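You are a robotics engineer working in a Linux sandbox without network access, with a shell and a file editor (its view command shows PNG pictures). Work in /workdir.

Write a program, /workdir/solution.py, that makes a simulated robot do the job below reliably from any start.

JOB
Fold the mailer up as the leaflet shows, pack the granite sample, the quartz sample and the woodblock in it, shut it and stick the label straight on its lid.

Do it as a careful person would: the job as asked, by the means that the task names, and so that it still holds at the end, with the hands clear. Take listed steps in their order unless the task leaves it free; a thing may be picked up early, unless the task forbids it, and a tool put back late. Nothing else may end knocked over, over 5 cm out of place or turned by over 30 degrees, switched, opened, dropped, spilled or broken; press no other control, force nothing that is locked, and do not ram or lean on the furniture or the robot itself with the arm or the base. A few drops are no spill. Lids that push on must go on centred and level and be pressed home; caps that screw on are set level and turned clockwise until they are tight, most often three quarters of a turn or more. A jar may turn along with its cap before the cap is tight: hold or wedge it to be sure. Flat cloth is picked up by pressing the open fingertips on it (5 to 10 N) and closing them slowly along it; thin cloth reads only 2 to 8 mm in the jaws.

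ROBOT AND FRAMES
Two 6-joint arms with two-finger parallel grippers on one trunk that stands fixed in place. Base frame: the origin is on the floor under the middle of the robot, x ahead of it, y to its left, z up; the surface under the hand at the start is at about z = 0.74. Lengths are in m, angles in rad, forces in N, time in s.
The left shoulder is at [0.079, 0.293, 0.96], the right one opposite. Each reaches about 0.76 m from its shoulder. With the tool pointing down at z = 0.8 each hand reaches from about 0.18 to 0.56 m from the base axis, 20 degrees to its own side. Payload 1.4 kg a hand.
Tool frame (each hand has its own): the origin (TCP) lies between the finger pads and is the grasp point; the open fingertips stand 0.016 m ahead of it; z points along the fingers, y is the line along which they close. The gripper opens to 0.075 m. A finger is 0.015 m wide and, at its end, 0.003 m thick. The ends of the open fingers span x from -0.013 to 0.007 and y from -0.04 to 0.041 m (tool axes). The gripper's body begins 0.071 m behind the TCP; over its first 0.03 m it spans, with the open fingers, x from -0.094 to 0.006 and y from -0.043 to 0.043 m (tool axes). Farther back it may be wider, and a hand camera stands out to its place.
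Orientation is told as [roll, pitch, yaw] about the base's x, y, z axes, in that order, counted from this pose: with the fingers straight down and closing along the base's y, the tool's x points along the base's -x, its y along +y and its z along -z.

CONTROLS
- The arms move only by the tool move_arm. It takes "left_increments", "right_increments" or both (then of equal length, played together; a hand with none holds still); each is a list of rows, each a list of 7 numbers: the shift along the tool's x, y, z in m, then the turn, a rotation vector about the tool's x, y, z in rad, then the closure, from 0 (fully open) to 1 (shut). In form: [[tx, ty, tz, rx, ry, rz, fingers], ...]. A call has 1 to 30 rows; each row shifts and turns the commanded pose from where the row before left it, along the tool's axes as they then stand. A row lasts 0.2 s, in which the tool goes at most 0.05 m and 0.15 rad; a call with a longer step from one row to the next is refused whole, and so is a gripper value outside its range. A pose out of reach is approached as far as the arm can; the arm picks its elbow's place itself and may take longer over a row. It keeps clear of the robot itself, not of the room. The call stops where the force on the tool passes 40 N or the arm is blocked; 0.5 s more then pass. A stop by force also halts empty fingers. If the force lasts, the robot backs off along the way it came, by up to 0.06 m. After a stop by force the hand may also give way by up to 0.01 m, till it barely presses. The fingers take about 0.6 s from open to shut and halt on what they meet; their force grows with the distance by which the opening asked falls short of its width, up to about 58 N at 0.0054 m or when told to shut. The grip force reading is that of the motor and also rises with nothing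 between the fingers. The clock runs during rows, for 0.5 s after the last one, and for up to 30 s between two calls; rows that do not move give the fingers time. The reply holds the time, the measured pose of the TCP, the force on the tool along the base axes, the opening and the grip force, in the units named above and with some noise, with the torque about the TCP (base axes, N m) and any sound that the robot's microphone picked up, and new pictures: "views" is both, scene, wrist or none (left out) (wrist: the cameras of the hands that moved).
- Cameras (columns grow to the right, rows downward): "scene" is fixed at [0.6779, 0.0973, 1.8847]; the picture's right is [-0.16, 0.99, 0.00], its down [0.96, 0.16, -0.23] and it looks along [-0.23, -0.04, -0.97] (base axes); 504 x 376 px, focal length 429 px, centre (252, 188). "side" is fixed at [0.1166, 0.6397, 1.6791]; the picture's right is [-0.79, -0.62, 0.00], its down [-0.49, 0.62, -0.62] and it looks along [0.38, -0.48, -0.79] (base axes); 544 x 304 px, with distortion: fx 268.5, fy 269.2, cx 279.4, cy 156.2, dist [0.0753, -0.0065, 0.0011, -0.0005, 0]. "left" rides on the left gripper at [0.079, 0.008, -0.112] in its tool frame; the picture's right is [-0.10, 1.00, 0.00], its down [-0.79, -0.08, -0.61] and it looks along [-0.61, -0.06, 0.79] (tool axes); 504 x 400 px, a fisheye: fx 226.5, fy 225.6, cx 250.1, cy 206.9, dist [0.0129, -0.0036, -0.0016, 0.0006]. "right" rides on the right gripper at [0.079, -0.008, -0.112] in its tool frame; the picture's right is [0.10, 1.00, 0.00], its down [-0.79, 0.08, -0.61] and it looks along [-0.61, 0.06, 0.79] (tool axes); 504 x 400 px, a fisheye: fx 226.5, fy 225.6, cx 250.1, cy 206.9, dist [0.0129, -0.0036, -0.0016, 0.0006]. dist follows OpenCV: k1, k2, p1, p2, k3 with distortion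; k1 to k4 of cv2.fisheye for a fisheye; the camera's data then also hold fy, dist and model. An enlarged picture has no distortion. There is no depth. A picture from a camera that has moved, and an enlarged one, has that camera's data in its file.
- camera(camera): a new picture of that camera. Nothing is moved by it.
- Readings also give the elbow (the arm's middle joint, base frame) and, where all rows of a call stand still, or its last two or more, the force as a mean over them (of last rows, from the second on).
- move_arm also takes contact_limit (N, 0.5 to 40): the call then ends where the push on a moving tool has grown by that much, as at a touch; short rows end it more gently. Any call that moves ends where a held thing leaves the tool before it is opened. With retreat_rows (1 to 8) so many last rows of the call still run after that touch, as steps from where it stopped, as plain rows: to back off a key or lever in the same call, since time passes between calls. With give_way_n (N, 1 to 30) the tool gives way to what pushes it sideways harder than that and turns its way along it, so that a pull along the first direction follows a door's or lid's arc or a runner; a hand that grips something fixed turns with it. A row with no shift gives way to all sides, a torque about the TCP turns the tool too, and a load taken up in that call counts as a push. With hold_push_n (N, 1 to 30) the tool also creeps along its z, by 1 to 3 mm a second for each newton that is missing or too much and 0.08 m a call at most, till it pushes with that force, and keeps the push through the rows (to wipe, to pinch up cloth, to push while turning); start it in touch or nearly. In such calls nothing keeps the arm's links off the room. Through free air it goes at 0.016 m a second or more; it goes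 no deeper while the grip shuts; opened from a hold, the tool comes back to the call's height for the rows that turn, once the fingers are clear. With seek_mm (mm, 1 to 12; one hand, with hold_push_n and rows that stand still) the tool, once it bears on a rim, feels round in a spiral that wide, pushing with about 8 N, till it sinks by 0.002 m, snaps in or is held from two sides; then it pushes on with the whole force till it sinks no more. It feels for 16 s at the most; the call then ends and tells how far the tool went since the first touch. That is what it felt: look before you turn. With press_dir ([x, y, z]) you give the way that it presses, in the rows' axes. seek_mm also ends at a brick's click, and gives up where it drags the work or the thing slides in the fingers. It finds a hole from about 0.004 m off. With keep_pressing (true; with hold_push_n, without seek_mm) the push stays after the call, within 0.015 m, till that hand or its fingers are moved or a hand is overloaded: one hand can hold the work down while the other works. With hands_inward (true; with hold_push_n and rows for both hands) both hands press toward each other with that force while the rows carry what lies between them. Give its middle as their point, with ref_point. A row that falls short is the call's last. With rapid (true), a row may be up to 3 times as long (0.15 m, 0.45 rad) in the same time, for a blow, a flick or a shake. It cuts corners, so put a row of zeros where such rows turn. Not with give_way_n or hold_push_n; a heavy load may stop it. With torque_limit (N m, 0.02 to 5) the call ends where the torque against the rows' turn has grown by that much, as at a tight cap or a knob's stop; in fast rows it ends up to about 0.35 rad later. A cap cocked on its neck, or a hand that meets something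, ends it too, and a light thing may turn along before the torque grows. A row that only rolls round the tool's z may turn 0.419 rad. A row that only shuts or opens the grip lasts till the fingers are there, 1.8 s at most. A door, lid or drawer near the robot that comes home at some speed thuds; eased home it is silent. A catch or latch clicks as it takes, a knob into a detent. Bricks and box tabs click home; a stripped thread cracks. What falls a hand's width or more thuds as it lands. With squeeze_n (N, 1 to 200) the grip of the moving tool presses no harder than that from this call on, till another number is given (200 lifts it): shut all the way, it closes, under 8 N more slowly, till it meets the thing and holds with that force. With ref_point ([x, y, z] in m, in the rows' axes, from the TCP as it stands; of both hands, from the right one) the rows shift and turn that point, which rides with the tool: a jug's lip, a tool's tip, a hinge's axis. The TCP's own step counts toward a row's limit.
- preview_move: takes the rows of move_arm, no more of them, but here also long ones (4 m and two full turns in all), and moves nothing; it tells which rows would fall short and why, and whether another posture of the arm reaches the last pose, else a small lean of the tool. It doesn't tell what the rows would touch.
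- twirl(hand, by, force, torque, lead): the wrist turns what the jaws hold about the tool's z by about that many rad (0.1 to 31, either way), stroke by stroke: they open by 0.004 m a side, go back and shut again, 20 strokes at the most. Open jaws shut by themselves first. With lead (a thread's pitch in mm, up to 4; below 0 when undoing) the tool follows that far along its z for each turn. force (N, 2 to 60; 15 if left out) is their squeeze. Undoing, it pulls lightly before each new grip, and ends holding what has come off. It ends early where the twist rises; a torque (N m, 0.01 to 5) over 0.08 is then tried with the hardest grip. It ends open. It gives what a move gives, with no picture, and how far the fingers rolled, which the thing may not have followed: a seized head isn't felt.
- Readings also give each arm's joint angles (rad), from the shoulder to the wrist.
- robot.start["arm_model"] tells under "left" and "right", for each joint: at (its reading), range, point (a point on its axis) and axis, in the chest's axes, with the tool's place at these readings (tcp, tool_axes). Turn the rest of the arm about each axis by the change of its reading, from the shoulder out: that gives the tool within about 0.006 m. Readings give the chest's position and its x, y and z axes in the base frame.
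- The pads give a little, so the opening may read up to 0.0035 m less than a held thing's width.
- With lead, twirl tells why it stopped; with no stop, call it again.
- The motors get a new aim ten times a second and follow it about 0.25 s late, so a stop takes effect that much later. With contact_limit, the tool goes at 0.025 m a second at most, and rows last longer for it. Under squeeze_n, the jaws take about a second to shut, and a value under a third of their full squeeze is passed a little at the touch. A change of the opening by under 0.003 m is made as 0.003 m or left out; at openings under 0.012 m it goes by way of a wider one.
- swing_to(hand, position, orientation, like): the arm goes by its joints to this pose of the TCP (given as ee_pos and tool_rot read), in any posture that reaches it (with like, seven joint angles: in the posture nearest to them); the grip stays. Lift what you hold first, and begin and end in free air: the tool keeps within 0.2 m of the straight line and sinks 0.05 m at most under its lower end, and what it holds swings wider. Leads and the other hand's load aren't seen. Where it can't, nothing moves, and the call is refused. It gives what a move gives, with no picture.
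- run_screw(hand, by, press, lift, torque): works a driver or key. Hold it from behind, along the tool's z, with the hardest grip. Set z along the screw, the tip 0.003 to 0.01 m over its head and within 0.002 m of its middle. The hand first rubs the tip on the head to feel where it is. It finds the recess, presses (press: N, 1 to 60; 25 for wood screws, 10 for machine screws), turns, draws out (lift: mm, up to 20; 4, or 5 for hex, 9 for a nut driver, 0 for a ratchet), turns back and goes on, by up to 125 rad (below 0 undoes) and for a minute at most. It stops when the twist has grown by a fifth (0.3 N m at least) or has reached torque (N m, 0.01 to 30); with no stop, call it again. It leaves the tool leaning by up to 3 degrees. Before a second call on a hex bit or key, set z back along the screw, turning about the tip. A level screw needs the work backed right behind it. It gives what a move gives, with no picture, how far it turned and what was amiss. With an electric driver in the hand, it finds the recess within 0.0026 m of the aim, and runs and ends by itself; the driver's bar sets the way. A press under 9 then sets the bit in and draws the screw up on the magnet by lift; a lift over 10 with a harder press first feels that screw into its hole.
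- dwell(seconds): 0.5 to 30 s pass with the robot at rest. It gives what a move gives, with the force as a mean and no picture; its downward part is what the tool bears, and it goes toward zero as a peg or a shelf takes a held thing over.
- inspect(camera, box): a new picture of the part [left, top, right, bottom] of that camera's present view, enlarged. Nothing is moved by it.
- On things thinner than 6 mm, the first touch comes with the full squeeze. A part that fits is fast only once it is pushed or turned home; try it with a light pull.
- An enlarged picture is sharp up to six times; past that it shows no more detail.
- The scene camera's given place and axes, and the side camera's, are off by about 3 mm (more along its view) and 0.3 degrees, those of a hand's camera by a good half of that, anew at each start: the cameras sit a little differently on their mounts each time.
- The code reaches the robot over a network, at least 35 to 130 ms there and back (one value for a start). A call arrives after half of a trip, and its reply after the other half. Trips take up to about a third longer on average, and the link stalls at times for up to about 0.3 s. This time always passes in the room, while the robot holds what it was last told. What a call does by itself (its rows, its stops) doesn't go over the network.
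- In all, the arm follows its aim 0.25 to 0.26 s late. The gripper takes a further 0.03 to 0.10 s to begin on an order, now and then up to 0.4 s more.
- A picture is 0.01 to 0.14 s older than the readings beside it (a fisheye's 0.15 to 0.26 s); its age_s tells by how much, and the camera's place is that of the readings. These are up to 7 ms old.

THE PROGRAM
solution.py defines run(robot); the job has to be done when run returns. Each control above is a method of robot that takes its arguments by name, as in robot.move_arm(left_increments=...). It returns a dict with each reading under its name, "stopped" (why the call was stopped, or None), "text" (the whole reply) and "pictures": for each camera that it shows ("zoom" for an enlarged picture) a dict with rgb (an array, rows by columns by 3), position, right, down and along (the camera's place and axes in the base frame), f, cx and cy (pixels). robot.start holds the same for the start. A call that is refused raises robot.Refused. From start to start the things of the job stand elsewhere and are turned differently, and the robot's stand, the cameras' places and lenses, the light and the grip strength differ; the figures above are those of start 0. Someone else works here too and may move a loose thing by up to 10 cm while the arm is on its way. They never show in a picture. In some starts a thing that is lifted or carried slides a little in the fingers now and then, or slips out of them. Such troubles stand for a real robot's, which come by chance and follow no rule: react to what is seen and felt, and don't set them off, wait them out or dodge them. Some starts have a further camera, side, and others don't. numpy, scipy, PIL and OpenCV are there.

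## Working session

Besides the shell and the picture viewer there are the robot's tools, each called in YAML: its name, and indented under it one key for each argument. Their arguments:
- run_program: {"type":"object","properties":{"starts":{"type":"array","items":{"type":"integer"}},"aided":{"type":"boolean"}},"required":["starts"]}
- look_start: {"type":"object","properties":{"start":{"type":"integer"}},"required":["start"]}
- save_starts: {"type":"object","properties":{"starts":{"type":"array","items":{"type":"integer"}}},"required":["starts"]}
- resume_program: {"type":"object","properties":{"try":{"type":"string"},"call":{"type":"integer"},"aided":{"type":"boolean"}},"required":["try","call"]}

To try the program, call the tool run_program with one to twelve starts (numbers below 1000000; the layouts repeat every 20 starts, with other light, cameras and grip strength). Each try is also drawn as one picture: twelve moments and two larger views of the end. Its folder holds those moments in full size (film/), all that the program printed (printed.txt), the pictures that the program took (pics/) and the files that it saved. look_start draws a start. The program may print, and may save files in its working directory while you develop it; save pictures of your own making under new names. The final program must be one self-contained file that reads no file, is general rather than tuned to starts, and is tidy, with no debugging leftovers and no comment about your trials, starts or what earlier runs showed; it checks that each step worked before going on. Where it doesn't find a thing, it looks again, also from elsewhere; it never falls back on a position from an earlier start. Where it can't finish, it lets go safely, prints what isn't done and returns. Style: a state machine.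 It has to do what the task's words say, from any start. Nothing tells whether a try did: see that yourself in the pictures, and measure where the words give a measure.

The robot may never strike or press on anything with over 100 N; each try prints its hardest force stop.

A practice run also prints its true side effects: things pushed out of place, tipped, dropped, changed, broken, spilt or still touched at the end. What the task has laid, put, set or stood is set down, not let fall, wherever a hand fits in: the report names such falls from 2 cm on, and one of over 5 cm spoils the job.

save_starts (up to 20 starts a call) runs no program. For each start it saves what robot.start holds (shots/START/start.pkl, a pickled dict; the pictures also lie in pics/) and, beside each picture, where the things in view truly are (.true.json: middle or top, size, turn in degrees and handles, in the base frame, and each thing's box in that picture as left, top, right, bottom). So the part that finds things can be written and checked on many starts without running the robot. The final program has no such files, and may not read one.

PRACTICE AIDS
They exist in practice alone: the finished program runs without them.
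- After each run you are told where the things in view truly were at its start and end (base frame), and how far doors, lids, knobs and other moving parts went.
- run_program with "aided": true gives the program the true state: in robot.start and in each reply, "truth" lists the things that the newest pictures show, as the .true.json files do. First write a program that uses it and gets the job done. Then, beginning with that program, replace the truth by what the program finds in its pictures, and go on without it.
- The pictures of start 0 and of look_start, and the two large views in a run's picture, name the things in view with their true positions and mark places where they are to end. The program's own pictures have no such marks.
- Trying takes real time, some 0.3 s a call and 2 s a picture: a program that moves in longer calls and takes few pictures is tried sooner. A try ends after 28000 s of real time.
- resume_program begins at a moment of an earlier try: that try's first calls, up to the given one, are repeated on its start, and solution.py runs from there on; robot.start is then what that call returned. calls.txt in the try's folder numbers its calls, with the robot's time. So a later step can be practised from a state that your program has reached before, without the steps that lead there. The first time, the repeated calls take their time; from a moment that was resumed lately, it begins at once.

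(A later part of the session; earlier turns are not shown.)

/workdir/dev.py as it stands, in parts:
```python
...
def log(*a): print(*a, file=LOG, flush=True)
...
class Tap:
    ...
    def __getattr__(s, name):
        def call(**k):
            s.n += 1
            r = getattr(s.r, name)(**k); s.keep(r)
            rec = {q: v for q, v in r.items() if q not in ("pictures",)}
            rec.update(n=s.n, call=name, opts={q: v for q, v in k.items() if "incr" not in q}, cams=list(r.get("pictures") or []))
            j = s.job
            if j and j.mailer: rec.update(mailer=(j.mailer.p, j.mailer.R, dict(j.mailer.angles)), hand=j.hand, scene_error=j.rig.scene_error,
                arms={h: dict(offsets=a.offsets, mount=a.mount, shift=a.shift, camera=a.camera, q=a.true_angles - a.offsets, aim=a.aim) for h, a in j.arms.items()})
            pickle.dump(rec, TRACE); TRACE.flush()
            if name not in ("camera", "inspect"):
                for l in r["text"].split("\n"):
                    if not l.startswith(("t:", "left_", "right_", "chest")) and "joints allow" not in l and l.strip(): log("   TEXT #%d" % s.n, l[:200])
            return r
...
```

```bash
cd /workdir && cat src/c_model.py src/d_track.py src/d_u_things.py
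```

```text
MM = 0.001
TABLE = 0.74
CARD = 3.0


def mirrored(half):
    return half + [(-u, v) for u, v in half[::-1] if u]


def cut_pattern():
    """The blank's panels: parent, a point on the crease, the way out from it, and the outline (mm, lying flat).

    u runs to the mailer's right, v from its front wall to its lid. Left and right are those of a person before it."""
    ear = [(99.8, 62.5), (151, 62.5), (155, 66.5), (155, 104), (130, 118.5), (99.8, 120.5)]
    panels = {
        "floor": (None, (0, 0), (0, 0), mirrored([(103.3, -59), (103.3, 59)])),
        "front": ("floor", (0, -59), (0, -1),
                  mirrored([(0, -111), (5.5, -112.5), (9.5, -116.5), (11, -122), (99.8, -122), (99.8, -59)])),
        "back": ("floor", (0, 59), (0, 1), mirrored([(99.8, 59), (99.8, 122)])),
        "lid": ("back", (0, 122), (0, 1), mirrored([(92, 122), (92, 236.4)])),
        "tuck": ("lid", (0, 236.4), (0, 1),
                 mirrored([(87.5, 236.4), (87.5, 272), (86, 280), (81, 287.5), (74, 292.5), (65, 294)]))}
    for side, s in (("left", -1), ("right", 1)):
        for name, parent, outline in (
                ("front ear", "front", [(u, -v) for u, v in ear]),
                ("back ear", "back", ear),
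                ("outer", "floor", [(103.3, -59), (110, -60.5), (166.3, -60.5), (166.3, 60.5), (110, 60.5), (103.3, 59)]),
                ("top", side + " outer", [(166.3, -56.5), (173.2, -56.5), (173.2, 56.5), (166.3, 56.5)]),
                ("inner", side + " top", [(173.2, -56.5), (234.5, -53.5), (234.5, -42), (237.5, -41), (237.5, -21),
                                          (234.5, -20), (234.5, 20), (237.5, 21), (237.5, 41), (234.5, 42),
                                          (234.5, 53.5), (173.2, 56.5)]),
                ("wing", "lid", [(92, 125), (100, 126.5), (110, 131), (120, 139), (130, 150), (138, 161),
                                 (146.5, 174), (146.5, 211.5), (92, 230)])):
            panels[side + " " + name] = (parent, (s * outline[0][0], 0), (s, 0), [(s * u, v) for u, v in outline])
    return panels


PANELS = cut_pattern()
NAMES = list(PANELS)
SLOTS = [[(a * u, b * v) for u, v in ((94.5, 18.5), (94.5, 43.5), (99.2, 43.5), (99.2, 18.5))]
         for a in (-1, 1) for b in (-1, 1)]


def pattern_map():
    """The flat blank as a picture of panel numbers, four pixels to the millimetre."""
    image = np.full((1800, 2000), 255, np.uint8)
    for number, outline in [(i, PANELS[n][3]) for i, n in enumerate(NAMES)] + [(255, s) for s in SLOTS]:
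        cv2.fillPoly(image, [np.round((np.array(outline) + (250, 140)) * 4).astype(np.int32)], number)
    return image


PATTERN = pattern_map()


def panel_at(uv):
    """The number of the panel at these places (mm) of the flat blank, 255 beside it."""
    ij = np.clip(np.nan_to_num(np.round((uv + (250, 140)) * 4)), 0, (1999, 1799)).astype(int)
    return PATTERN[ij[..., 1], ij[..., 0]]


def rim_samples(spacing=3.0):
    """Points along every panel's outline: panel number, place (mm) and outward direction."""
    out = []
    for number, outline in [(i, PANELS[n][3]) for i, n in enumerate(NAMES)] + [(0, s) for s in SLOTS]:
        corners = np.array(outline, float)
        for a, b in zip(corners, np.roll(corners, -1, 0)):
            length = np.linalg.norm(b - a)
            normal = np.array([b[1] - a[1], a[0] - b[0]]) / length
            if panel_at((a + b) / 2 - 0.8 * normal) != number:
                normal = -normal
            count = int(length / spacing - 0.4)
            out += [(number, *(a + (b - a) * (k + 1) / (count + 1)), *normal) for k in range(count)]
    out = np.array(out)
    return out[:, 0].astype(int), out[:, 1:3], out[:, 3:5]


RIM_PANEL, RIM_PLACE, RIM_OUT = rim_samples()
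FACE_PLACE = np.array([uv for uv in itertools.product(range(-230, 231, 20), range(-114, 294, 20)) if panel_at(np.array(uv)) != 255])
FACE_PANEL = panel_at(FACE_PLACE)


def lineage(name):
    return [] if name == "floor" else lineage(PANELS[name][0]) + [name]


class Mailer:
    """Where the mailer's floor lies and how far (degrees) each panel is folded."""

    def __init__(self, p, R, angles=None):
        self.p, self.R = np.array(p, float), np.array(R, float)
        self.angles = dict.fromkeys(NAMES[1:], 0.0)
        self.angles.update(angles or {})

    @classmethod
    def lying(cls, x, y, yaw, angles=None):
        return cls((x, y, TABLE), rot(EZ, yaw), angles)

    @property
    def yaw(self):
        return math.atan2(self.R[1, 0], self.R[0, 0])

    def folded(self, angles):
        return Mailer(self.p, self.R, {**self.angles, **angles})

    def at(self, u, v, z):
        return self.p + self.R @ np.array([u, v, z]) * MM

    def frames(self):
        """For each panel the turn and shift that take its flat middle plane (m) into the base frame."""
        frames = {"floor": (self.R, self.at(0, 0, CARD / 2))}
        for name in NAMES[1:]:
            parent, crease, out, _ = PANELS[name]
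            R, p = frames[parent]
            turned = R @ rot((out[1], -out[0], 0), math.radians(self.angles[name]))
            frames[name] = (turned, p + (R - turned)[:, :2] @ crease * MM)
        return frames

    def carried(self, panels, places):
        """Where these places of the flat blank (panel numbers, mm) now are, and their panels' axes."""
        R, p = (np.array(column)[panels] for column in zip(*self.frames().values()))
        return p + np.einsum("nij,nj->ni", R[:, :, :2], places) * MM, R

    def covers(self, origin, rays):
        """Which panel each ray meets first (255 for none), and after what length."""
        nearest, depth = np.full(len(rays), 255), np.full(len(rays), np.inf)
        for number, (R, p) in enumerate(self.frames().values()):
            o, d = (origin - p) @ R / MM, rays @ R
            length = -o[2] / np.where(np.abs(d[:, 2]) < 1e-9, 1e-9, d[:, 2])
            hit = (panel_at(o[:2] + length[:, None] * d[:, :2]) == number) & (length > 0) & (length * MM < depth)
            nearest[hit], depth[hit] = number, length[hit] * MM
        return nearest, depth

WARMTH_GAP = 0.73


class View(Picture):
    """A picture with its pixels sorted into card (tone near 1) and table (tone near 0)."""

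    def __init__(self, data):
        super().__init__(data)
        smooth = cv2.GaussianBlur(self.rgb.astype(np.float32), (0, 0), 0.9)
        warmth = np.log((smooth[..., 0] + 4) / (smooth[..., 2] + 4))
        levels = np.arange(-0.7, 1.0, 0.01)
        counts = np.histogram(warmth[smooth.max(-1) > 35], np.r_[levels, 1.0])[0].astype(np.float32)
        counts = np.sqrt(cv2.GaussianBlur(counts[None], (0, 0), 4)[0] + 1)
        table = levels[15 + np.argmax(counts[15:75] * counts[88:148])]
        self.red = smooth[..., 0]
        self.tone = ((warmth - table) / WARMTH_GAP).astype(np.float32)
        self.tone[smooth.max(-1) < 14] = 0.5

    def read(self, image, pixels, outside=0.5):
        pixels = pixels.astype(np.float32)
        return cv2.remap(image, pixels[..., 0], pixels[..., 1], cv2.INTER_LINEAR, borderValue=outside)


def outline_points(view, mailer):
    """The points of the mailer's outline in this view: panel, place, pixel, and the picture's outward direction."""
    middle, R = mailer.carried(RIM_PANEL, RIM_PLACE)
    out = np.einsum("nij,nj->ni", R[:, :, :2], RIM_OUT)
    sight = middle - view.position
    sight /= np.linalg.norm(sight, axis=1)[:, None]
    facing = np.einsum("ni,ni->n", R[:, :, 2], sight)
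    points = middle - np.sign(facing)[:, None] * R[:, :, 2] * CARD / 2 * MM
    pixels = view.project(points)
    along = view.project(points + np.cross(R[:, :, 2], out) * MM) - pixels
    across = along[:, ::-1] * (1, -1) / np.maximum(np.linalg.norm(along, axis=1), 1e-9)[:, None]
    across *= np.sign(((view.project(points + out * MM) - pixels) * across).sum(1))[:, None]
    height, width = view.red.shape
    keep = (np.abs(facing) > 0.15) & (sight @ view.axes[2] > 0.3)
    keep &= ((pixels > 4) & (pixels < (width - 5, height - 5))).all(1)
    for beyond in (1.0, 3.2):
        keep[keep] = mailer.covers(view.position, middle[keep] + out[keep] * beyond * MM - view.position)[0] == 255
    return RIM_PANEL[keep], points[keep], pixels[keep], across[keep]


def find_edges(view, pixels, across, reach):
    """How far (px) outward from each pixel the card gives way to the table or the floor; nan where it does not."""
    steps = np.arange(-reach - 4, reach + 8.0)
    line = pixels[:, None] + across[:, None] * steps[:, None]
    red, tone = view.read(view.red, line, 0), view.read(view.tone, line)
    n = len(steps) - 11
    drop = (red[:, 2:n + 4] - red[:, 4:n + 6]) / (red[:, 1:n + 3] + 10)
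    before, here, after = drop[:, :-2], drop[:, 1:-1], drop[:, 2:]
    beyond = np.min([tone[:, 4 + k:4 + k + n] for k in range(1, 7)], 0)
    table = (beyond < 0.25) | ((beyond < 0.62) & (red[:, 10:10 + n] > 0.5 * red[:, 2:2 + n]))
    good = (here >= before) & (here > after) & (here > 0.07) & (tone[:, 2:2 + n] > 0.72) & table
    place = steps[4:4 + n] + 0.5 * (before - after) / np.minimum(before - 2 * here + after, -1e-6)
    best = np.argmax(np.where(good, here / (1 + np.abs(place) / reach) ** 2, 0), 1)
    rows = np.arange(len(pixels))
    return np.where(good[rows, best], place[rows, best], np.nan)


def fit_mailer(view, guess, doubt, loose=None, reaches=(24, 16, 10, 6, 4, 3, 3)):
    """Lays the mailer's outline on the picture's.

    doubt: the covariance of the guess's shift and turn; loose: how unsure some creases are (degrees).
    Returns the mailer, what the picture tells of its pose (6 x 6) and how many points of the outline agree."""
    loose = loose or {}
    prior = np.diag(np.r_[np.zeros(6), 1 / np.radians(list(loose.values())) ** 2])
    prior[:6, :6] = np.linalg.inv(doubt)
    x, mailer, told, agreeing = np.zeros(len(prior)), guess, np.zeros_like(prior), 0
    for reach in reaches:
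        panel, points, pixels, across = outline_points(view, mailer)
        miss = find_edges(view, pixels, across, reach) if len(pixels) else np.zeros(0)
        seen = np.isfinite(miss)
        if seen.sum() < 12:
            return guess, np.zeros((6, 6)), 0
        panel, points, pixels, across, miss = panel[seen], points[seen], pixels[seen], across[seen], miss[seen]
        slope = np.stack([((view.project(points + e * 1e-5) - pixels) * across).sum(1) / 1e-5 for e in np.eye(3)], 1)
        J = [*slope.T, *np.cross(points - mailer.p, slope).T]
        frames = mailer.frames()
        for name in loose:
            (R, p), (_, crease, out, _) = frames[name], PANELS[name]
            carried = np.array([name in lineage(n) for n in NAMES])[panel]
            J.append(carried * (np.cross(points - p - R[:, :2] @ crease * MM, slope) @ R @ (out[1], -out[0], 0)))
        J, step = np.array(J).T, np.zeros(len(x))
        for scale in np.geomspace(reach, max(reach / 6, 0.7), 5):
            weight = 1 / (1 + ((miss - J @ step) / scale) ** 2) ** 2
            told = J.T @ (J * weight[:, None]) / (2 * scale) ** 2
            step = np.linalg.solve(told + prior, J.T @ (weight * miss) / (2 * scale) ** 2 - prior @ x)
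        x += step
        turn = from_rotvec(x[3:6])
        mailer = Mailer(guess.p + x[:3], turn @ guess.R,
                        {**guess.angles, **{n: guess.angles[n] + math.degrees(a) for n, a in zip(loose, x[6:])}})
        agreeing = int((np.abs(miss - J @ step) < 1.2).sum())
    if loose:
        told = told[:6, :6] - told[:6, 6:] @ np.linalg.solve((told + prior)[6:, 6:], told[6:, :6])
    return mailer, told, agreeing


def search_near(view, guess, far=0.12, turn=0.6):
    """The mailer, folded as guessed, moved to where it covers the most card and the least table."""
    evidence = cv2.GaussianBlur((view.tone > 0.7).astype(np.float32) - (view.tone < 0.25), (0, 0), 2)
    for count, share in ((21, 1), (9, 0.12)):
        points, steps = guess.carried(FACE_PANEL, FACE_PLACE)[0] - guess.p, np.linspace(-share, share, count)
        places = guess.p + far * np.array(list(itertools.product(steps, steps, [0])))
        scores = [view.read(evidence, view.project(places[:, None] + points @ rot(EZ, a).T), 0).sum(1) for a in turn * steps]
        k, i = np.unravel_index(np.argmax(scores), np.shape(scores))
        guess = Mailer(places[i], rot(EZ, turn * steps[k]) @ guess.R, guess.angles)
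    return guess


def table_map(view, image, low, high, cell, z=TABLE, outside=0.5):
    """The picture laid out on a level plane: rows run along x, columns along y."""
    x, y = np.meshgrid(np.arange(low[0], high[0], cell), np.arange(low[1], high[1], cell), indexing="ij")
    return view.read(image, view.project(np.stack([x, y, np.full_like(x, z)], -1)), outside)


def search_blank(view):
    """The flat blank anywhere on the table, or None."""
    cell, low, half = 0.005, np.array([-0.1, -0.6]), 0.32
    tone = table_map(view, view.tone, low, (1.0, 0.85), cell)
    evidence = (tone > 0.7).astype(np.float32) - (tone < 0.3)
    offsets = np.stack(np.meshgrid(*[np.arange(-half, half + 1e-6, cell)] * 2, indexing="ij"), -1) / MM
    best = (-np.inf,)
    for yaw in np.radians(np.arange(0, 360, 4)):
        inside = (panel_at(offsets @ rot(EZ, yaw)[:2, :2]) != 255).astype(np.float32)
        score = cv2.matchTemplate(evidence, 2 * inside - cv2.dilate(inside, np.ones((9, 9))), cv2.TM_CCORR)
        _, top, _, (j, i) = cv2.minMaxLoc(score)
        best = max(best, (top / inside.sum(), *(low + half + np.array([i, j]) * cell), yaw))
    mailer, _, agreeing = fit_mailer(view, Mailer.lying(*best[1:]), lying_doubt(0.01, 0.06), reaches=(6, 4, 3, 3))
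    return Mailer.lying(*mailer.p[:2], mailer.yaw) if best[0] > 0.6 and agreeing > 120 else None


def lying_doubt(shift, turn):
    return np.diag([shift, shift, 1e-5, 1e-5, 1e-5, turn]) ** 2


def near_edge(view):
    """The x of the table's edge before the robot."""
    cell, first = 0.001, 0.12
    tone = np.clip(table_map(view, view.tone, (first, -0.45), (0.42, 0.5), cell), -0.1, 0.45)
    step = np.percentile(tone[:-8] - tone[8:], 55, axis=1)
    weight = np.maximum(step - 0.6 * step.max(), 0) * (np.abs(np.arange(len(step)) - step.argmax()) < 10)
    return first + cell * (4 + weight @ np.arange(len(step)) / weight.sum())


BLOCK = np.array([0.072, 0.04, 0.018])
LABEL = np.array([0.08, 0.06, 0.0])
FEEDER = np.array([0.118, 0.12, 0.075])
LABEL_LEVEL = TABLE + FEEDER[2]
CELL, LOW, HIGH = 0.004, np.array([0.0, -0.8]), np.array([1.0, 0.9])


def ahead_of(pose):
    """The direction of a pose on the table, which is x, y and the heading (rad) of the thing's length."""
    return np.array([math.cos(pose[2]), math.sin(pose[2]), 0])


class Box:
    """An upright box."""

    def __init__(self, pose, size, foot=TABLE):
        self.half, self.R = np.array(size) / 2, rot(EZ, pose[2])
        self.middle = np.array([pose[0], pose[1], foot + self.half[2]])

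    @property
    def corners(self):
        return self.middle + (np.array(list(itertools.product((-1, 1), repeat=3))) * self.half) @ self.R.T

    def distance(self, points):
        beyond = np.abs((points - self.middle) @ self.R) - self.half
        return np.linalg.norm(np.maximum(beyond, 0), axis=-1) + np.minimum(beyond.max(-1), 0)


def feeder_boxes(label):
    """The feeder's body, and the label that stands out from it."""
    return [Box(label + 0.043 * ahead_of(label), FEEDER), Box(label, (0.08, 0.1, 0.006), LABEL_LEVEL - 0.005)]


def paint(image, pixels, value):
    """Fills the convex hull of these pixels."""
    hull = cv2.convexHull(np.round(np.clip(pixels, -2000, 4000) * 16).astype(np.int32))
    return cv2.fillConvexPoly(image, hull, value, cv2.LINE_AA, 4)


def strangeness(view, mailer, boxes):
    """For each pixel: 1 where it is not table, -1 where it is, and 0 on the mailer and the boxes."""
    known = np.zeros(view.tone.shape, np.uint8)
    for number, (R, p) in enumerate(mailer.frames().values()):
        paint(known, view.project(p + RIM_PLACE[RIM_PANEL == number] @ R[:, :2].T * MM), 1)
    for box in boxes:
        paint(known, view.project(box.corners), 1)
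    return np.clip((view.tone - 0.22) / 0.12, -1, 1) * (1 - cv2.dilate(known, np.ones((3, 3))))


def whiteness(view):
    """For each pixel: 1 where it is white, -1 where it is as dark as the table."""
    grey = cv2.GaussianBlur(view.rgb.astype(np.float32), (0, 0), 0.7).mean(-1)
    level = grey / np.median(grey[view.tone < 0.15]) if (view.tone < 0.15).any() else 0 * grey
    return np.where(view.tone < 0.7, np.clip((level - 1.5) / 0.4, -1, 1), -1).astype(np.float32)


def best_places(layers, stencils, turns):
    """For each cell of the table's map, how well the stencils fit their layers there at best, and at what turn."""
    offsets = np.stack(np.meshgrid(*[np.arange(-32, 33) * CELL] * 2, indexing="ij"), -1)
    scores = np.array([sum(cv2.filter2D(layer, -1, stencil.astype(np.float32))
                           for layer, stencil in zip(layers, stencils(offsets @ rot(EZ, turn)[:2, :2]))) for turn in turns])
    return scores.max(0), turns[scores.argmax(0)]


def patch(offsets, size, hole=(0, 0)):
    """A rectangle's stencil, which takes the mean."""
    inside = (np.abs(offsets) <= np.array(size[:2]) / 2).all(-1) & ~(np.abs(offsets) < np.array(hole[:2]) / 2).all(-1)
    return inside / inside.sum()


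def peak(score, turn):
    i, j = np.unravel_index(score.argmax(), score.shape)
    return np.array([*(LOW + np.array([i, j]) * CELL), turn[i, j]])


def fit_box(view, evidence, guess, size, foot=TABLE):
    """Lays a box's outline on the evidence (1 for it, -1 against). Returns its pose and how well it stands out."""
    def covered(pose, size=size):
        return paint(np.zeros(evidence.shape, np.uint8), view.project(Box(pose, size, foot).corners), 255)

    steps = np.array([[0, 0, 0], [0.006, 0, 0], [0, 0.006, 0], [0, 0, 0.15]])
    for _ in range(2):
        guess = minimize(lambda pose: -np.vdot(covered(pose), evidence) / 255, guess, method="Nelder-Mead",
                         options=dict(initial_simplex=guess + steps, xatol=0.002, fatol=0.5, maxfev=120)).x
    inside, around = covered(guess) > 127, covered(guess, size + (0.024, 0.024, 0)) > 127
    if not inside.any():
        return guess, 0.0
    return guess, (evidence[inside].mean() - evidence[around & ~inside].sum() / max((around & ~inside).sum(), 1)) / 2


def search_label(view):
    """The white label on its dark feeder, which stands free on the table; roughly, or None."""
    white = whiteness(view)
    dark, table = (view.tone > 0.13) & (view.tone < 0.36) & (white < -0.99), view.tone < 0.13
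    layers = [table_map(view, image.astype(np.float32), LOW, HIGH, CELL, LABEL_LEVEL, 0) for image in (white, dark, table)]
    score, turn = best_places(layers, lambda o: (patch(o, LABEL), patch(o - (0.07, 0), (0.05, 0.11)),
                                                 2 * patch(o - (0.025, 0), (0.2, 0.2), (0.18, 0.17))),
                              np.radians(np.arange(0, 360, 8)))
    return peak(score, turn) if score.max() > 2.4 else None


def fit_label(view, guess):
    """The label's pose and how well it stands out; its print is painted over first."""
    width = np.linalg.norm(np.subtract(*view.project(np.r_[guess[:2], LABEL_LEVEL] + [(0, 0, 0), (0.008, 0, 0)])))
    white = cv2.morphologyEx(whiteness(view), cv2.MORPH_CLOSE, disc(width / 2))
    return fit_box(view, white, guess, LABEL, LABEL_LEVEL)


def disc(radius):
    return cv2.getStructuringElement(cv2.MORPH_ELLIPSE, (2 * round(radius) + 1,) * 2)


def bulky(layer):
    """The cells of a map that belong to things much larger than a sample."""
    strange = (layer > 0.1).astype(np.uint8)
    return cv2.dilate(cv2.morphologyEx(strange, cv2.MORPH_OPEN, disc(0.044 / CELL)), disc(0.024 / CELL)) * strange > 0


def search_blocks(view, evidence, edge, count):
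    """The poses of up to so many samples on the table."""
    layer = table_map(view, evidence, LOW, HIGH, CELL, TABLE + BLOCK[2] / 2)
    layer[bulky(layer)] = 0
    score, turn = best_places([layer], lambda o: [patch(o, BLOCK) - patch(o, BLOCK + 0.032, BLOCK + 0.012)],
                              np.radians(np.arange(0, 180, 12)))
    score[:round((edge - LOW[0]) / CELL)], found = 0, []
    while len(found) < count and score.max() > 1.2:
        guess = peak(score, turn)
        paint(score, (Box(guess, BLOCK + 0.03).corners[:, 1::-1] - LOW[::-1]) / CELL, 0)
        block, clearness = fit_box(view, evidence, guess, BLOCK)
        if clearness > 0.5:
            found.append(block)
    return found


class Ground:
    """A map of the table that tells how far a place is from the cells marked on it."""

    def __init__(self, marked, outlines=()):
        marked = marked.astype(np.uint8) * 255
        for points in outlines:
            paint(marked, (points[:, 1::-1] - LOW[::-1]) / CELL, 255)
        away = [cv2.distanceTransform(cells.astype(np.uint8), cv2.DIST_L2, 5) for cells in (marked < 128, marked >= 128)]
        self.distances = (away[0] - away[1]) * CELL

    def room(self, points):
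        cells = np.round((np.asarray(points)[..., :2] - LOW) / CELL).astype(int)
        cells = np.clip(cells, 0, np.array(self.distances.shape) - 1)
        return self.distances[cells[..., 0], cells[..., 1]]
```

```bash
cd /workdir && awk '/== sides/{p=1} p' runs/056_start22/log.txt | cut -c1-230 | head -120
```

```text
== sides #152 t308
  look #155 right n=279 rfe 0/87 pose err [-0.3 -1.1 -0.3] 0.2 tilt 0
hold l [-50   8   4] d[1 0 2] F[  0   1 -19] w0.0/41
pried #159 t325 r [197   0  85] d[-16  -1  -9] F[-2  1 -1] w70.2/1 l [-50   8   4] d[1 0 2] F[  1   0 -19] w0.0/41 | fron=85 lfe=84 lbe=86 rfe=87 rbe=85 ro=4 rt=64 ri=14 | pose err [-0.3 -1.1 -0.3] 0.2 tilt 0
  look #161 right n=218 rfe 0/87 ro 2/0 rt 27/29 pose err [ 1.8 -1.2 -1.1] 0.2 tilt 0
caught #163 t333 r [178   6  86] d[-9 -6 -1] F[-1  1  1] w37.5/0 l [-52   8   5] d[1 0 2] F[  0  -1 -18] w0.0/41 | fron=85 lfe=84 lbe=86 rfe=87 ro=-0 rt=19 | pose err [ 1.8 -1.2 -1.1] 0.2 tilt 0
folded #165 t336 r [ 55   0 106] d[-4 -1  0] F[-1  1  0] w26.5/0 l [-52   8   5] d[1 0 2] F[  0   0 -19] w0.0/41 | fron=85 lfe=84 lbe=86 rfe=87 rbe=85 ro=-0 | pose err [ 1.8 -1.2 -1.1] 0.2 tilt 0
  look #167 right n=393 rfe 0/87 ro -0/0 rt 20/? pose err [-1.   1.2 -0.5] 0.0 tilt 0
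TROUBLE the right outer panel is folded by -0 degrees only
failed #169 t342 r [146  -2 158] d[1 0 1] F[1 0 0] w45.4/0 | fron=85 lfe=84 lbe=85 rfe=87 rbe=85 rt=19 | pose err [-1.   1.2 -0.5] 0.0 tilt 0
  look #175 None n=475 rt 27/19 pose err [-0.5 -0.2 -0.3] 0.1 tilt 0
== sides #175 t348
  look #178 right n=323 rfe 0/87 pose err [-1.2 -1.6 -0.9] 0.2 tilt 0
hold l [-50   8   4] d[2 0 2] F[  0   1 -21] w0.0/44
caught #181 t363 r [180   6  88] d[-3 -7 -5] F[-1  1  1] w36.7/0 l [-50   8   4] d[ 2 -1  2] F[  0   1 -19] w0.0/44 | fron=85 lfe=84 lbe=85 rfe=87 ro=23 rt=47 ri=8 | pose err [-1.2 -1.6 -0.9] 0.2 tilt 0
folded #183 t366 r [ 64   0 112] d[-4 -3  0] F[-1  1  0] w25.6/0 l [-50   8   4] d[ 2 -1  2] F[  0   0 -19] w0.0/44 | fron=85 lfe=84 lbe=85 rfe=87 rbe=85 ro=6 | pose err [-1.2 -1.6 -0.9] 0.2 tilt 0
  look #185 right n=400 rfe 0/87 ro 6/6 rt 21/? pose err [-1.2  1.4 -0.4] -0.0 tilt 0
TROUBLE the right outer panel is folded by 6 degrees only
failed #187 t371 r [144  -2 160] d[ 2 -1  2] F[0 1 1] w43.6/0 | fron=85 lfe=84 lbe=85 rfe=87 rbe=85 ro=6 rt=21 | pose err [-1.2  1.4 -0.4] -0.0 tilt 0
  look #193 None n=475 rt 29/21 pose err [-0.4 -0.1 -0.2] 0.2 tilt 0
== sides #193 t377
  look #196 right n=311 rfe 0/87 pose err [-1.  -1.4 -0.7] 0.2 tilt 0
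hold l [-50   8   4] d[ 2 -1  2] F[  0   0 -17] w0.0/43
caught #199 t392 r [179   6  87] d[-3 -6 -5] F[-2  0  1] w37.1/1 l [-50   8   4] d[3 0 2] F[  0   0 -19] w0.0/44 | fron=85 lfe=84 lbe=85 rfe=87 ro=29 rt=39 ri=5 | pose err [-1.  -1.4 -0.7] 0.2 tilt 0
folded #201 t394 r [ 61   0 111] d[0 0 0] F[-1  0 -1] w26.1/0 l [-50   8   4] d[ 2 -1  2] F[  0   0 -18] w0.0/44 | fron=85 lfe=84 lbe=85 rfe=89 ro=88 rt=44 ri=7 | pose err [-1.  -1.4 -0.7] 0.2 tilt 0
  look #203 right n=366 rfe 0/87 ro 42/? rt 23/22 pose err [-0.9  1.3 -0.4] 0.2 tilt 0
== sides #205 t400
  look #208 left n=260 rfe 0/87 pose err [-1.1 -1.5 -1.2] -0.1 tilt 0
hold r [-50   8   4] d[ 0 -1  4] F[  2   1 -21] w0.0/43
pried #212 t416 l [197   0  85] d[-29   4 -12] F[-1  1  0] w70.0/0 r [-50   8   4] d[ 1 -1  5] F[  1   1 -21] w0.0/44 | fron=85 lfe=84 lbe=85 lt=8 li=-2 rfe=87 rbe=85 ro=42 rt=22 | pose err [-1.1 -1.5 -1.2] -0.1 tilt 0
  look #214 left n=218 lo 2/0 lt 4/8 rfe 0/87 pose err [-2.4 -1.4 -1.8] -0.1 tilt 0
caught #216 t424 l [183   3  94] d[-6 -1  0] F[-1  0  1] w37.0/0 r [-51   8   5] d[ 1 -1  5] F[  0   1 -20] w0.0/43 | fron=85 lfe=84 lo=35 lt=25 li=9 rfe=87 rbe=85 ro=42 rt=22 | pose err [-2.4 -1.4 -1.8] -0.1 tilt 0
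folded #218 t426 l [ 76   0 117] d[-3  1  3] F[-1  1 -1] w26.1/0 r [-51   8   5] d[ 0 -1  5] F[  1   1 -20] w0.0/44 | fron=84 lfe=90 lo=90 lt=22 li=8 rfe=87 rbe=85 ro=42 rt=22 | pose err [-2.4 -1.4 -1.8] -0.1 tilt 0
  look #220 left n=312 lo 44/? lt 11/11 rfe 0/87 pose err [ 0.5  2.  -1.7] 0.0 tilt 0
== to_last_place #222 t432
  look #224 right n=419 rfe 0/87 pose err [ 0.4  2.2 -0.2] 0.1 tilt 0
   TEXT #227 stops so far: 1
   TEXT #227 stopped in row 3 (right hand): the arm was blocked (hand on something outside); the commanded pose is now the measured one
slid
   TEXT #228 stops so far: 1
  look #229 right n=334 rfe 0/80 pose err [-0.5 -0.7  0.7] 0.4 tilt 0
  stroke (0.399 0.054 -87) -> (0.395 0.050 -90) miss [-0.7  2.4] 2.4
   TEXT #230 stops so far: 1
== back_wall #230 t445
   TEXT #231 stops so far: 1
  look #232 right n=240 rfe 0/80 rbe 84/85 pose err [ 0.4 -0.4  0.5] -0.1 tilt 0
   TEXT #233 stops so far: 1
hold l [ 45 -15   4] d[ 5 -5  1] F[  1   2 -22] w0.0/42
   TEXT #234 stops so far: 1
   TEXT #235 stops so far: 1
gripped #236 t456 r [104 105  41] d[ 4 -5 -7] F[0 0 0] w4.3/2 l [ 45 -15   4] d[ 4 -5  1] F[  2   1 -24] w0.0/42 | fron=84 lfe=84 rfe=80 rbe=80 ro=40 rt=22 ri=1 | pose err [-0.6 -0.4  0.5] -0.1 tilt 0
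   TEXT #237 stops so far: 1
cranked #238 t458 r [108  78  58] d[  1 -14 -10] F[ 1 -5  2] w2.9/5 l [ 45 -15   4] d[ 6 -1  3] F[  1   4 -26] w0.0/41 | fron=84 back=24 lfe=84 rfe=80 rbe=79 ro=40 rt=22 ri=1 | pose err [-0.6 -0.4  0.5] -0.1 tilt 0
   TEXT #239 stops so far: 1
cranked #240 t461 r [108  51  60] d[  3 -12 -13] F[ 0 -3  1] w3.4/4 l [ 45 -15   4] d[ 4 -2  2] F[  3   3 -24] w0.0/41 | fron=84 back=45 lfe=84 rfe=80 rbe=78 ro=40 rt=22 ri=1 | pose err [-0.6 -0.4  0.5] -0.1 tilt 0
   TEXT #241 stops so far: 1
cranked #242 t463 r [105  31  53] d[ 3  5 -1] F[ 0 -4  1] w3.3/4 l [ 45 -15   4] d[ 5 -4  2] F[  3   2 -24] w0.0/41 | fron=84 back=44 lfe=84 rfe=80 rbe=82 ro=40 rt=22 ri=1 | pose err [-0.6 -0.4  0.5] -0.1 tilt 0
   TEXT #243 stops so far: 1
   TEXT #243 stopped in row 4 (right hand): the held thing left the tool; the commanded pose is now the measured one
   TEXT #244 stops so far: 1
cranked #245 t466 r [101  17  41] d[ 5 -3 -2] F[ 0 -4 -2] w0.0/44 l [ 45 -15   4] d[ 4 -3  1] F[ -1   1 -24] w0.0/41 | fron=86 back=13 lfe=84 lo=42 rfe=82 rbe=83 ro=37 rt=22 ri=1 | pose err [-0.6 -0.4  0.5] -0.1 tilt 0
   TEXT #246 stops so far: 1
pressed #247 t468 r [101  17  41] d[ 7  0 -4] F[ 0 -4 -7] w0.0/44 l [ 45 -15   4] d[ 4 -3  1] F[  0   1 -24] w0.0/41 | fron=88 back=13 lfe=84 lo=42 rfe=80 rbe=83 ro=28 rt=22 ri=1 | pose err [-0.6 -0.4  0.5] -0.1 tilt 0
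   TEXT #248 stops so far: 1
held #249 t471 r [101  17  41] d[ 8 -1 -4] F[-1 -4 -8] w0.0/44 | fron=89 back=13 lfe=84 lt=11 li=1 rfe=80 rbe=83 ro=25 rt=22 ri=1 | pose err [-0.6  0.6 -0.5] -0.1 tilt 0
   TEXT #252 stops so far: 1
== first_side #252 t472
   TEXT #253 stops so far: 1
  look #254 left n=144 fron 84/89 back 90/13 lo 44/42 rfe 0/80 ro 42/24 pose err [-6.9  1.6 -0.8] 0.3 tilt 0
   TEXT #255 stops so far: 1
stood #256 t478 l [ 98 -12 117] d[ 0 -2 -1] F[-2 -1  0] w69.6/0 r [-106   17   42] d[-7 -3 -6] F[ 0 -3 -7] w0.0/44 | fron=89 lfe=89 lo=82 lt=16 li=4 rfe=80 rbe=83 ro=21 rt=22 ri=1 | pose err [-7.8  2.7 -0.8] 0.3 tilt 0
   TEXT #257 stops so far: 1
   TEXT #258 stops so far: 1
   TEXT #258 stopped in row 16 (left hand): the held thing left the tool; the commanded pose is now the measured one
   TEXT #259 stops so far: 1
rolled #260 t488 l [ 98 -12  22] d[ 3 -6 -3] F[ 0  0 -1] w21.6/2 r [-106   17   42] d[-22 -34 -34] F[ 0  0 -3] w0.0/44 | fron=86 lfe=89 lo=89 lt=82 li=86 rfe=81 rbe=83 ro=1 rt=21 | pose err [ 3.4 13.4 -1.8] 6.3 tilt 1
   TEXT #261 stops so far: 1
   TEXT #261 stopped in row 2 (left hand): the held thing left the tool; the commanded pose is now the measured one
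   TEXT #262 stops so far: 1
pinched #263 t492 l [ 99 -12  11] d[  5 -11   0] F[ -2   3 -21] w9.3/28 r [-106   17   42] d[-22 -33 -34] F[ 1 -1 -3] w0.0/44 | fron=86 lfe=90 lo=90 lt=73 li=107 rfe=81 rbe=83 ro=-0 rt=20 | pose err [ 2.4 13.4  0.2] 5.3 tilt 0
   TEXT #264 stops so far: 1
   TEXT #265 stops so far: 1
   TEXT #266 heard: click, click
   TEXT #266 stops so far: 1
seated #267 t498 l [100 -12  69] d[-1 -2  0] F[  0   0 -17] w0.0/44 r [-106   17   42] d[-22 -33 -34] F[ 0 -1 -3] w0.0/44 | lfe=90 lbe=90 lo=90 lt=87 li=93 rfe=81 rbe=83 ro=-0 rt=20 | pose err [ 2.4 13.4  0.2] 5.3 tilt 0
   TEXT #268 stops so far: 1
   TEXT #269 stops so far: 1
released #270 t502 l [100 -12  69] d[0 0 1] F[  0   1 -16] w0.0/44 | fron=88 lfe=90 lbe=90 lo=90 lt=87 li=93 rfe=87 ro=11 rt=20 | pose err [ 2.4 13.4  0.2] 5.3 tilt 0
   TEXT #272 stops so far: 1
== second_side #272 t503
   TEXT #273 stops so far: 1
  look #274 right n=49 fron 84/88 back 90/15 lfe 82/90 lbe 84/90 ro 42/11 pose err [ 5.  11.9  0.1] 4.9 tilt 0
   TEXT #275 stops so far: 1
stood #276 t508 r [ 88 -12 114] d[-7 -1  0] F[-1  1  0] w69.8/0 l [-103  -12   69] d[-1 -1  0] F[  1   1 -15] w0.0/44 | fron=88 lfe=90 lbe=90 lo=90 lt=87 li=93 rfe=87 rbe=83 ro=11 | pose err [ 5.  11.9  0.1] 4.9 tilt 0
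   TEXT #277 stops so far: 1
   TEXT #278 stops so far: 1
rolled #279 t516 r [ 98 -12  22] d[ 0 -3 -2] F[-2  1  0] w31.0/0 l [-103  -12   69] d[ 0 -1  0] F[  0   1 -15] w0.0/44 | lfe=90 lbe=90 lo=90 lt=87 li=92 rfe=87 rbe=83 ro=11 rt=20 | pose err [ 5.  11.9  0.1] 4.9 tilt 0
   TEXT #280 stops so far: 1
pinched #281 t519 r [ 99 -12  11] d[ 2 -8 -3] F[  0   1 -16] w8.3/0 l [-103  -12   69] d[ 1 -1  0] F[  0   1 -14] w0.0/44 | lfe=90 lbe=89 lo=90 lt=88 li=92 rfe=83 rbe=83 ro=0 rt=20 | pose err [ 3.  12.   0.1] 4.9 tilt 0
   TEXT #282 stops so far: 1
   TEXT #283 stops so far: 1
   TEXT #284 stops so far: 1
seated #285 t526 r [97 -8 69] d[ 41 -60 -54] F[0 0 0] w0.0/5 l [-103  -12   69] d[ 1 -1  0] F[  0   1 -15] w0.0/44 | fron=88 lfe=90 lbe=90 lo=90 lt=88 li=92 rfe=85 ro=11 rt=20 | pose err [ 3.  12.   0.1] 4.9 tilt 0
TROUBLE the right side's tabs do not click home
failed #286 t526 r [97 -8 69] d[ 41 -60 -54] F[0 0 0] w0.0/5 l [-103  -12   69] d[ 1 -1  0] F[  0   1 -15] w0.0/44 | fron=88 lfe=90 lbe=90 lo=90 lt=88 li=92 rfe=85 ro=11 rt=20 | pose err [ 3.  12.   0.1] 4.9 tilt 0
   TEXT #289 stops so far: 1
   TEXT #290 stops so far: 1
   TEXT #291 stops so far: 1
  look #292 None n=119 fron 84/88 lfe 82/90 lbe 84/89 lt 85/89 li 95/90 pose err [ -3.5   4.7 -14.8] 0.4 tilt 14
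== second_side #292 t533
   TEXT #293 stops so far: 1
  look #294 right n=134 fron 84/88 back 90/15 lt 85/89 rfe 0/87 ro 54/13 pose err [-11.7  11.3 -14.8] 0.9 tilt 14
   TEXT #295 stops so far: 1
stood #296 t541 r [ 88 -12 114] d[-7 -2  1] F[ 0  0 -1] w70.3/0 | fron=88 back=15 lt=89 li=90 rfe=87 rbe=83 ro=13 rt=20 | pose err [-11.7  11.3 -14.8] 0.9 tilt 14
   TEXT #297 stops so far: 1
   TEXT #298 stops so far: 1
rolled #299 t548 r [ 98 -12  22] d[ 2 -3 -1] F[-1  0  0] w23.1/0 | fron=88 back=15 lfe=90 li=90 rfe=91 rbe=83 ro=11 rt=20 | pose err [-11.7  11.3 -12.8] 0.9 tilt 12
   TEXT #300 stops so far: 1
pinched #301 t552 r [ 99 -12  11] d[  8 -13  -3] F[ -1   1 -16] w8.3/0 | fron=88 back=15 lfe=90 li=90 rfe=90 rbe=83 ro=11 rt=20 | pose err [-9.8 13.4  0.2] 0.9 tilt 0
   TEXT #302 stops so far: 1
```

```bash
cd /workdir && cat src/a_kin.py | sed -n 1,107p; cat tools/see.py; cat tools/tr.sh
```

```text
import itertools
import math
import re
from collections import Counter

import cv2
import numpy as np
from scipy.optimize import minimize
from scipy.spatial.distance import cdist
from scipy.spatial.transform import Rotation

DOWN = np.diag([-1.0, 1.0, -1.0])
EX, EY, EZ = np.eye(3)
SIDE = {"left": 1.0, "right": -1.0}
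Q_LOW = np.array([-2.58309, -1.53589, 0.03491, -1.53589, 0.03491, -2.05949])
Q_HIGH = np.array([3.01942, 2.05949, 3.05433, 1.53589, 3.10669, 2.05949])
Q_ZERO = np.array([0, 0, math.pi / 2, 0, math.pi / 2, 0])


def merit_of(option):
    return option[0]


def unit(v):
    v = np.asarray(v, float)
    return v / np.linalg.norm(v)


def rot(axis, angle):
    x, y, z = axis
    c, s = math.cos(angle), math.sin(angle)
    k = 1 - c
    return np.array([[c + x * x * k, x * y * k - z * s, x * z * k + y * s],
                     [x * y * k + z * s, c + y * y * k, y * z * k - x * s],
                     [x * z * k - y * s, y * z * k + x * s, c + z * z * k]])


def rotvec(R):
    return Rotation.from_matrix(R).as_rotvec()


def from_rotvec(v):
    a = np.linalg.norm(v)
    return rot(v / a, a) if a > 1e-12 else np.eye(3)


def from_rpy(rpy):
    return Rotation.from_euler("xyz", rpy).as_matrix() @ DOWN


def tool(heading, tilt=0.0, lean=0.0):
    """The tool pointing down with its bulk toward `heading`, tilted back from it and leaning to its right (degrees)."""
    return rot(EZ, math.radians(heading)) @ rot(EY, -math.radians(tilt)) @ rot(EX, math.radians(lean)) @ DOWN


def cos_sin(degrees):
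    return math.cos(math.radians(degrees)), math.sin(math.radians(degrees))


def wrap(angle):
    return (angle + math.pi) % (2 * math.pi) - math.pi


def chain(hand, q):
    """Joint points, joint axes and the tool's pose (base frame) for six joint angles."""
    s = SIDE[hand]
    points = np.array([[0.06, 0, 0], [0.08, 0, 0], [0.08, 0, 0.264], [0.325, 0, 0.324],
                       [0.399, 0, 0.324], [0.4343, 0, 0.324], [0.5654, 0, 0.28]])
    axes = np.array([[0, 0, -s], [0, 1, 0], [0, 1, 0], [0, 1, 0], [0, 0, s], [-s, 0, 0]], float)
    R, p = np.eye(3), np.array([0.06, 0.3 * s, 0.96])
    P, A = [], []
    for j in range(6):
        P.append(p)
        A.append(R @ axes[j])
        R = R @ rot(axes[j], q[j] - Q_ZERO[j])
        p = p + R @ (points[j + 1] - points[j])
    return np.array(P), np.array(A), p, R @ np.array([[0, 0, 1.0], [0, 1, 0], [-1, 0, 0]])


def solve_arm(hand, p, R):
    """The elbow-up joint angles for a tool pose. Out of reach, the elbow comes out bent the wrong way."""
    s = SIDE[hand]
    z = R[:, 2]
    w = p - 0.044 * R[:, 0] - 0.1664 * z - np.array([0.06, 0.3 * s, 0.96])
    turn = math.atan2(w[1], w[0])
    B = rot(EZ, -turn)
    w, z, y = B @ w, B @ z, B @ R[:, 1]
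    pitch = math.atan2(-z[2], z[0])
    if pitch < -math.pi / 2:
        pitch += 2 * math.pi
    swing = math.asin(max(-1.0, min(1.0, z[1])))
    y = (rot(EY, pitch) @ rot(EZ, swing)).T @ y
    roll = math.atan2(y[2], y[1])
    x, h = w[0] - 0.02 - 0.074 * math.cos(pitch), w[2] + 0.074 * math.sin(pitch)
    upper, fore, d = 0.264, math.hypot(0.245, 0.06), math.hypot(x, h)
    c = (d * d - upper * upper - fore * fore) / (2 * upper * fore)
    bend = math.acos(max(c, -1)) if c < 1 else 1 - c
    q2 = math.atan2(x, h) - math.atan2(fore * math.sin(bend), upper + fore * math.cos(bend))
    q3 = bend + math.atan2(0.06, 0.245)
    q4 = pitch - q2 - (q3 - math.pi / 2)
    return np.array([-s * turn, q2, q3, q4, math.pi / 2 + s * swing, -s * roll])


def margin(hand, p, R, offsets=0.0):
    """How far (rad) the nearest joint stays from its stop at this pose; below 0 it is out of reach."""
    q = solve_arm(hand, p, R)
    return float(min((q - offsets - Q_LOW).min(), (Q_HIGH - q + offsets).min(), q[2] - 0.3))
"""see.py cols scale RUN:n,n,.. [RUN:n..] -> view/a.png (pictures by call number)"""
exec(open('/workdir/tools/common.py').read())
cols,scale=int(sys.argv[1]),float(sys.argv[2]);ims=[]
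for a in sys.argv[3:]:
    run,ns=a.split(':');tr=trace(run)
    for n in ns.split(','):
        over=n.endswith('o');r=tr[int(n.rstrip('o'))]
        im=overlay(placed(r),Mailer(*r['mailer']),1,allrim=True) if over else Image.open(r['file']).convert('RGB')
        if r['cams'][0] in SIDE: im=im.rotate(180)
        im=im.resize((int(im.width*scale),int(im.height*scale)),Image.BICUBIC);ImageDraw.Draw(im).text((3,3),'%s #%s %s'%(run,n,r['opts'].get('camera')),fill=(255,255,0));ims.append(im)
W,H=max(i.width for i in ims),max(i.height for i in ims)
M=Image.new('RGB',(W*min(cols,len(ims)),H*-(-len(ims)//cols)))
for k,im in enumerate(ims): M.paste(im,(k%cols*W,k//cols*H))
M.save('/workdir/view/a.png')
#!/bin/bash
# tr.sh RUN [before] [max]: lines before the first TROUBLEs
for d in /workdir/runs/$1*; do echo "-- $(basename $d)"; grep -v "^slid\|^hold" $d/log.txt | grep -m ${3:-1} -B ${2:-3} TROUBLE | sed 's/pose err//; s/tilt 0$//; s/(the readings.*//; s/; the commanded.*//; s/ l \[[^|]*w0.0[^|]*|/|/' | cut -c1-220; done
```

```bash
cd /workdir && cat > tools/sec.sh <<'EOF'
#!/bin/bash
# sec.sh RUN_startS STATE [lines]: log from the first visit of STATE on
awk "/^== $2/{p=1} p" /workdir/runs/$1/log.txt | grep -v "stops so far" | sed 's/pose err//; s/tilt 0$//; s/(the readings.*//; s/; the commanded.*//; s/ w0.0\/4[0-9]//g; s/  */ /g; s/\[ /[/g; s/rfe 0\/[0-9]* //' | cut -c1-${4:-210} | head -${3:-30}
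EOF
chmod +x tools/sec.sh; sed -i 's/"joints allow" not in l/"joints allow" not in l and "stops so far" not in l/' dev.py
for s in 25 27 23; do echo "--- $s"; tools/sec.sh 056_start$s sides 26; done
```

```text
--- 25
== sides #181 t361
 look #184 right n=293 rbe 84/88 [0.1 0.5 -2.2] 0.3 
hold l [-50 8 4] d[1 -1 4] F[0 1 -18] w0.0/38
pried #188 t378 r [197 0 85] d[-16 -1 -8] F[-2 1 -2] w70.2/1 l [-50 8 4] d[1 -1 5] F[0 1 -19] w0.0/38 | fron=86 lfe=83 lbe=84 rfe=86 rbe=88 ro=3 rt=63 ri=14 | [0.1 0.5 -2.2] 0.3 
 look #190 right n=217 ro 3/0 rt 25/29 [2.5 -0.1 -2.8] 0.5 
caught #192 t386 r [178 6 86] d[-9 -3 0] F[-1 0 0] w36.7/0 l [-52 9 5] d[2 -1 5] F[0 1 -20] w0.0/37 | fron=86 lfe=83 lbe=84 rfe=86 ro=0 rt=21 | [2.5 -0.1 -2.8] 0.5 
folded #194 t388 r [56 0 107] d[-2 -3 -1] F[-1 1 0] w25.7/0 l [-52 9 5] d[1 -1 5] F[0 0 -20] w0.0/38 | fron=86 lfe=83 lbe=84 rfe=86 rbe=88 ro=0 | [2.5 -0.1 -2.8] 0.5 
 look #196 right n=385 ro 0/0 rt 20/? [-1.5 4.2 -1.5] 0.2 
TROUBLE the right outer panel is folded by 0 degrees only
failed #198 t393 r [147 -4 158] d[3 1 2] F[0 -1 0] w45.5/0 | fron=86 lfe=83 lbe=84 rfe=86 rbe=88 rt=21 | [-1.5 4.2 -1.5] 0.2 
 look #204 None n=468 rt 8/21 [-1.4 1. -0.6] 0.3 
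== sides #204 t399
 look #207 right n=318 rbe 84/88 [-0.6 0.6 -2.4] 0.3 
hold l [-50 8 4] d[1 0 5] F[1 1 -20] w0.0/39
caught #210 t415 r [179 6 87] d[-1 -7 -4] F[-2 2 1] w36.7/0 l [-50 8 4] d[2 1 5] F[1 0 -20] w0.0/39 | fron=86 lfe=83 lbe=84 rfe=86 ro=23 rt=46 ri=8 | [-0.6 0.6 -2.4] 0.3 
folded #212 t418 r [62 0 111] d[-4 0 0] F[-1 1 0] w25.7/0 l [-50 8 4] d[2 0 5] F[1 1 -20] w0.0/39 | fron=86 lfe=83 lbe=84 rfe=86 rbe=88 ro=11 | [-0.6 0.6 -2.4] 0.3 
 look #214 right n=384 ro 11/? rt 20/21 [-1.8 4. -1.3] 0.1 
TROUBLE the right outer panel is folded by 11 degrees only
failed #216 t423 r [145 -3 159] d[1 3 3] F[0 0 1] w43.6/0 | fron=86 lfe=83 lbe=84 rfe=86 rbe=88 ro=11 rt=21 | [-1.8 4. -1.3] 0.1 
 look #222 None n=470 [-1.3 1. -0.4] 0.3 
== sides #222 t429
 look #225 right n=331 rbe 84/88 [-0.6 0.3 -1.9] 0.4 
hold l [-50 8 4] d[2 0 5] F[1 0 -19]
caught #228 t444 r [179 6 87] d[-5 -3 -1] F[-1 -2 1] w37.3/0 l [-50 8 4] d[3 -1 5] F[0 1 -20] w0.0/39 | fron=86 lfe=83 lbe=84 rfe=86 ro=33 rt=34 ri=5 | [-0.6 0.3 -1.9] 0.4 
folded #230 t447 r [61 0 111] d[1 1 0] F[-2 1 0] w26.3/1 l [-50 8 4] d[2 -1 5] F[0 0 -20] w0.0/39 | fron=86 lfe=83 lbe=84 rfe=90 ro=90 rt=42 ri=6 | [-0.6 0.3 -1.9] 0.4 
 look #232 right n=364 ro 43/? rt 24/22 [-0.6 5.8 -1.3] 0.3 
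--- 27
== sides #225 t430
 look #228 right n=296 [0.6 0.3 -0.2] 0.4 
hold l [-50 8 4] d[0 2 1] F[0 -1 -20]
pried #232 t446 r [197 0 85] d[-32 1 -17] F[-1 2 0] w69.6/0 l [-50 8 4] d[0 1 1] F[0 0 -19] | fron=85 lfe=83 lbe=85 rfe=92 rbe=86 rt=13 ri=-2 | [0.6 0.3 -0.2] 0.4 
 look #234 right n=222 ro 2/-0 rt 10/13 [2.1 -0.4 -0.7] 0.8 
caught #236 t454 r [181 5 89] d[-3 0 -2] F[-1 0 1] w36.7/1 l [-51 9 4] d[1 1 0] F[0 0 -18] | fron=85 lfe=83 lbe=85 rfe=92 ro=27 rt=37 ri=11 | [2.1 0.6 -0.7] 0.8 
folded #238 t456 r [70 0 115] d[-3 3 2] F[-2 1 -1] w25.5/0 l [-51 9 4] d[0 1 1] F[0 0 -19] | fron=85 lfe=83 lbe=85 rfe=92 ro=90 rt=30 ri=8 | [2.1 0.6 -0.7] 0.8 
 look #240 right n=347 ro 43/? rt 16/16 [-0.8 4.5 0.4] 0.4 
== sides #242 t462
 look #245 left n=257 [0.8 -0.7 0.3] 0.1 
hold r [-50 8 4] d[5 0 4] F[-2 -1 -19]
pried #249 t477 l [197 0 85] d[-25 3 -13] F[0 1 0] w70.0/0 r [-50 8 4] d[4 -1 3] F[0 0 -19] | fron=85 lfe=83 lbe=85 lt=8 li=-2 rfe=92 rbe=86 ro=43 rt=16 | [0.8 -0.7 0.3] 0.1 
 look #251 left n=220 lo 0/0 lt 7/8 [-1.3 -0. 0. ] 0.2 
 TEXT #252 stopped in row 4 (left hand): the force on the tool passed its limit at 40 N 
TROUBLE a move was stopped on its way
failed #253 t480 l [220 5 28] d[0 0 0] F[0 0 -1] w70.0/0 | fron=85 lfe=83 lt=6 li=-2 rfe=92 rbe=86 ro=43 rt=16 | [-1.3 -1. -1. ] 0.2 
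 look #259 None n=412 lo 4/-0 lt -2/7 [0.3 0.5 -0.6] -0.3 
== sides #259 t489
 look #262 left n=260 [0.6 -0.6 -0.4] -0.5 
hold r [-50 8 4] d[-2 -4 2] F[1 2 -20]
caught #265 t505 l [184 2 96] d[-5 -5 -2] F[0 1 1] w37.4/0 r [-50 8 4] d[-2 -3 3] F[0 0 -21] | fron=85 lfe=83 lo=36 lt=24 li=9 rfe=92 rbe=85 ro=42 rt=16 | [0.6 -0.6 0.6] -0.5 
folded #267 t507 l [73 0 116] d[1 0 1] F[-1 1 -1] w26.6/0 r [-50 8 4] d[-3 -3 2] F[1 1 -21] | fron=83 lfe=90 lo=90 lt=23 li=8 rfe=92 rbe=85 ro=42 rt=16 | [0.6 -0.6 0.6] -0.5 
 look #269 left n=333 lo 43/? lt 13/11 [0.9 2.2 0.4] -0.5 
== to_last_place #271 t513
 look #273 right n=374 [-1.4 3.2 1.6] -0.4 
 TEXT #275 stopped in row 16 (right hand): the arm was blocked (hand on something outside)
--- 23
```

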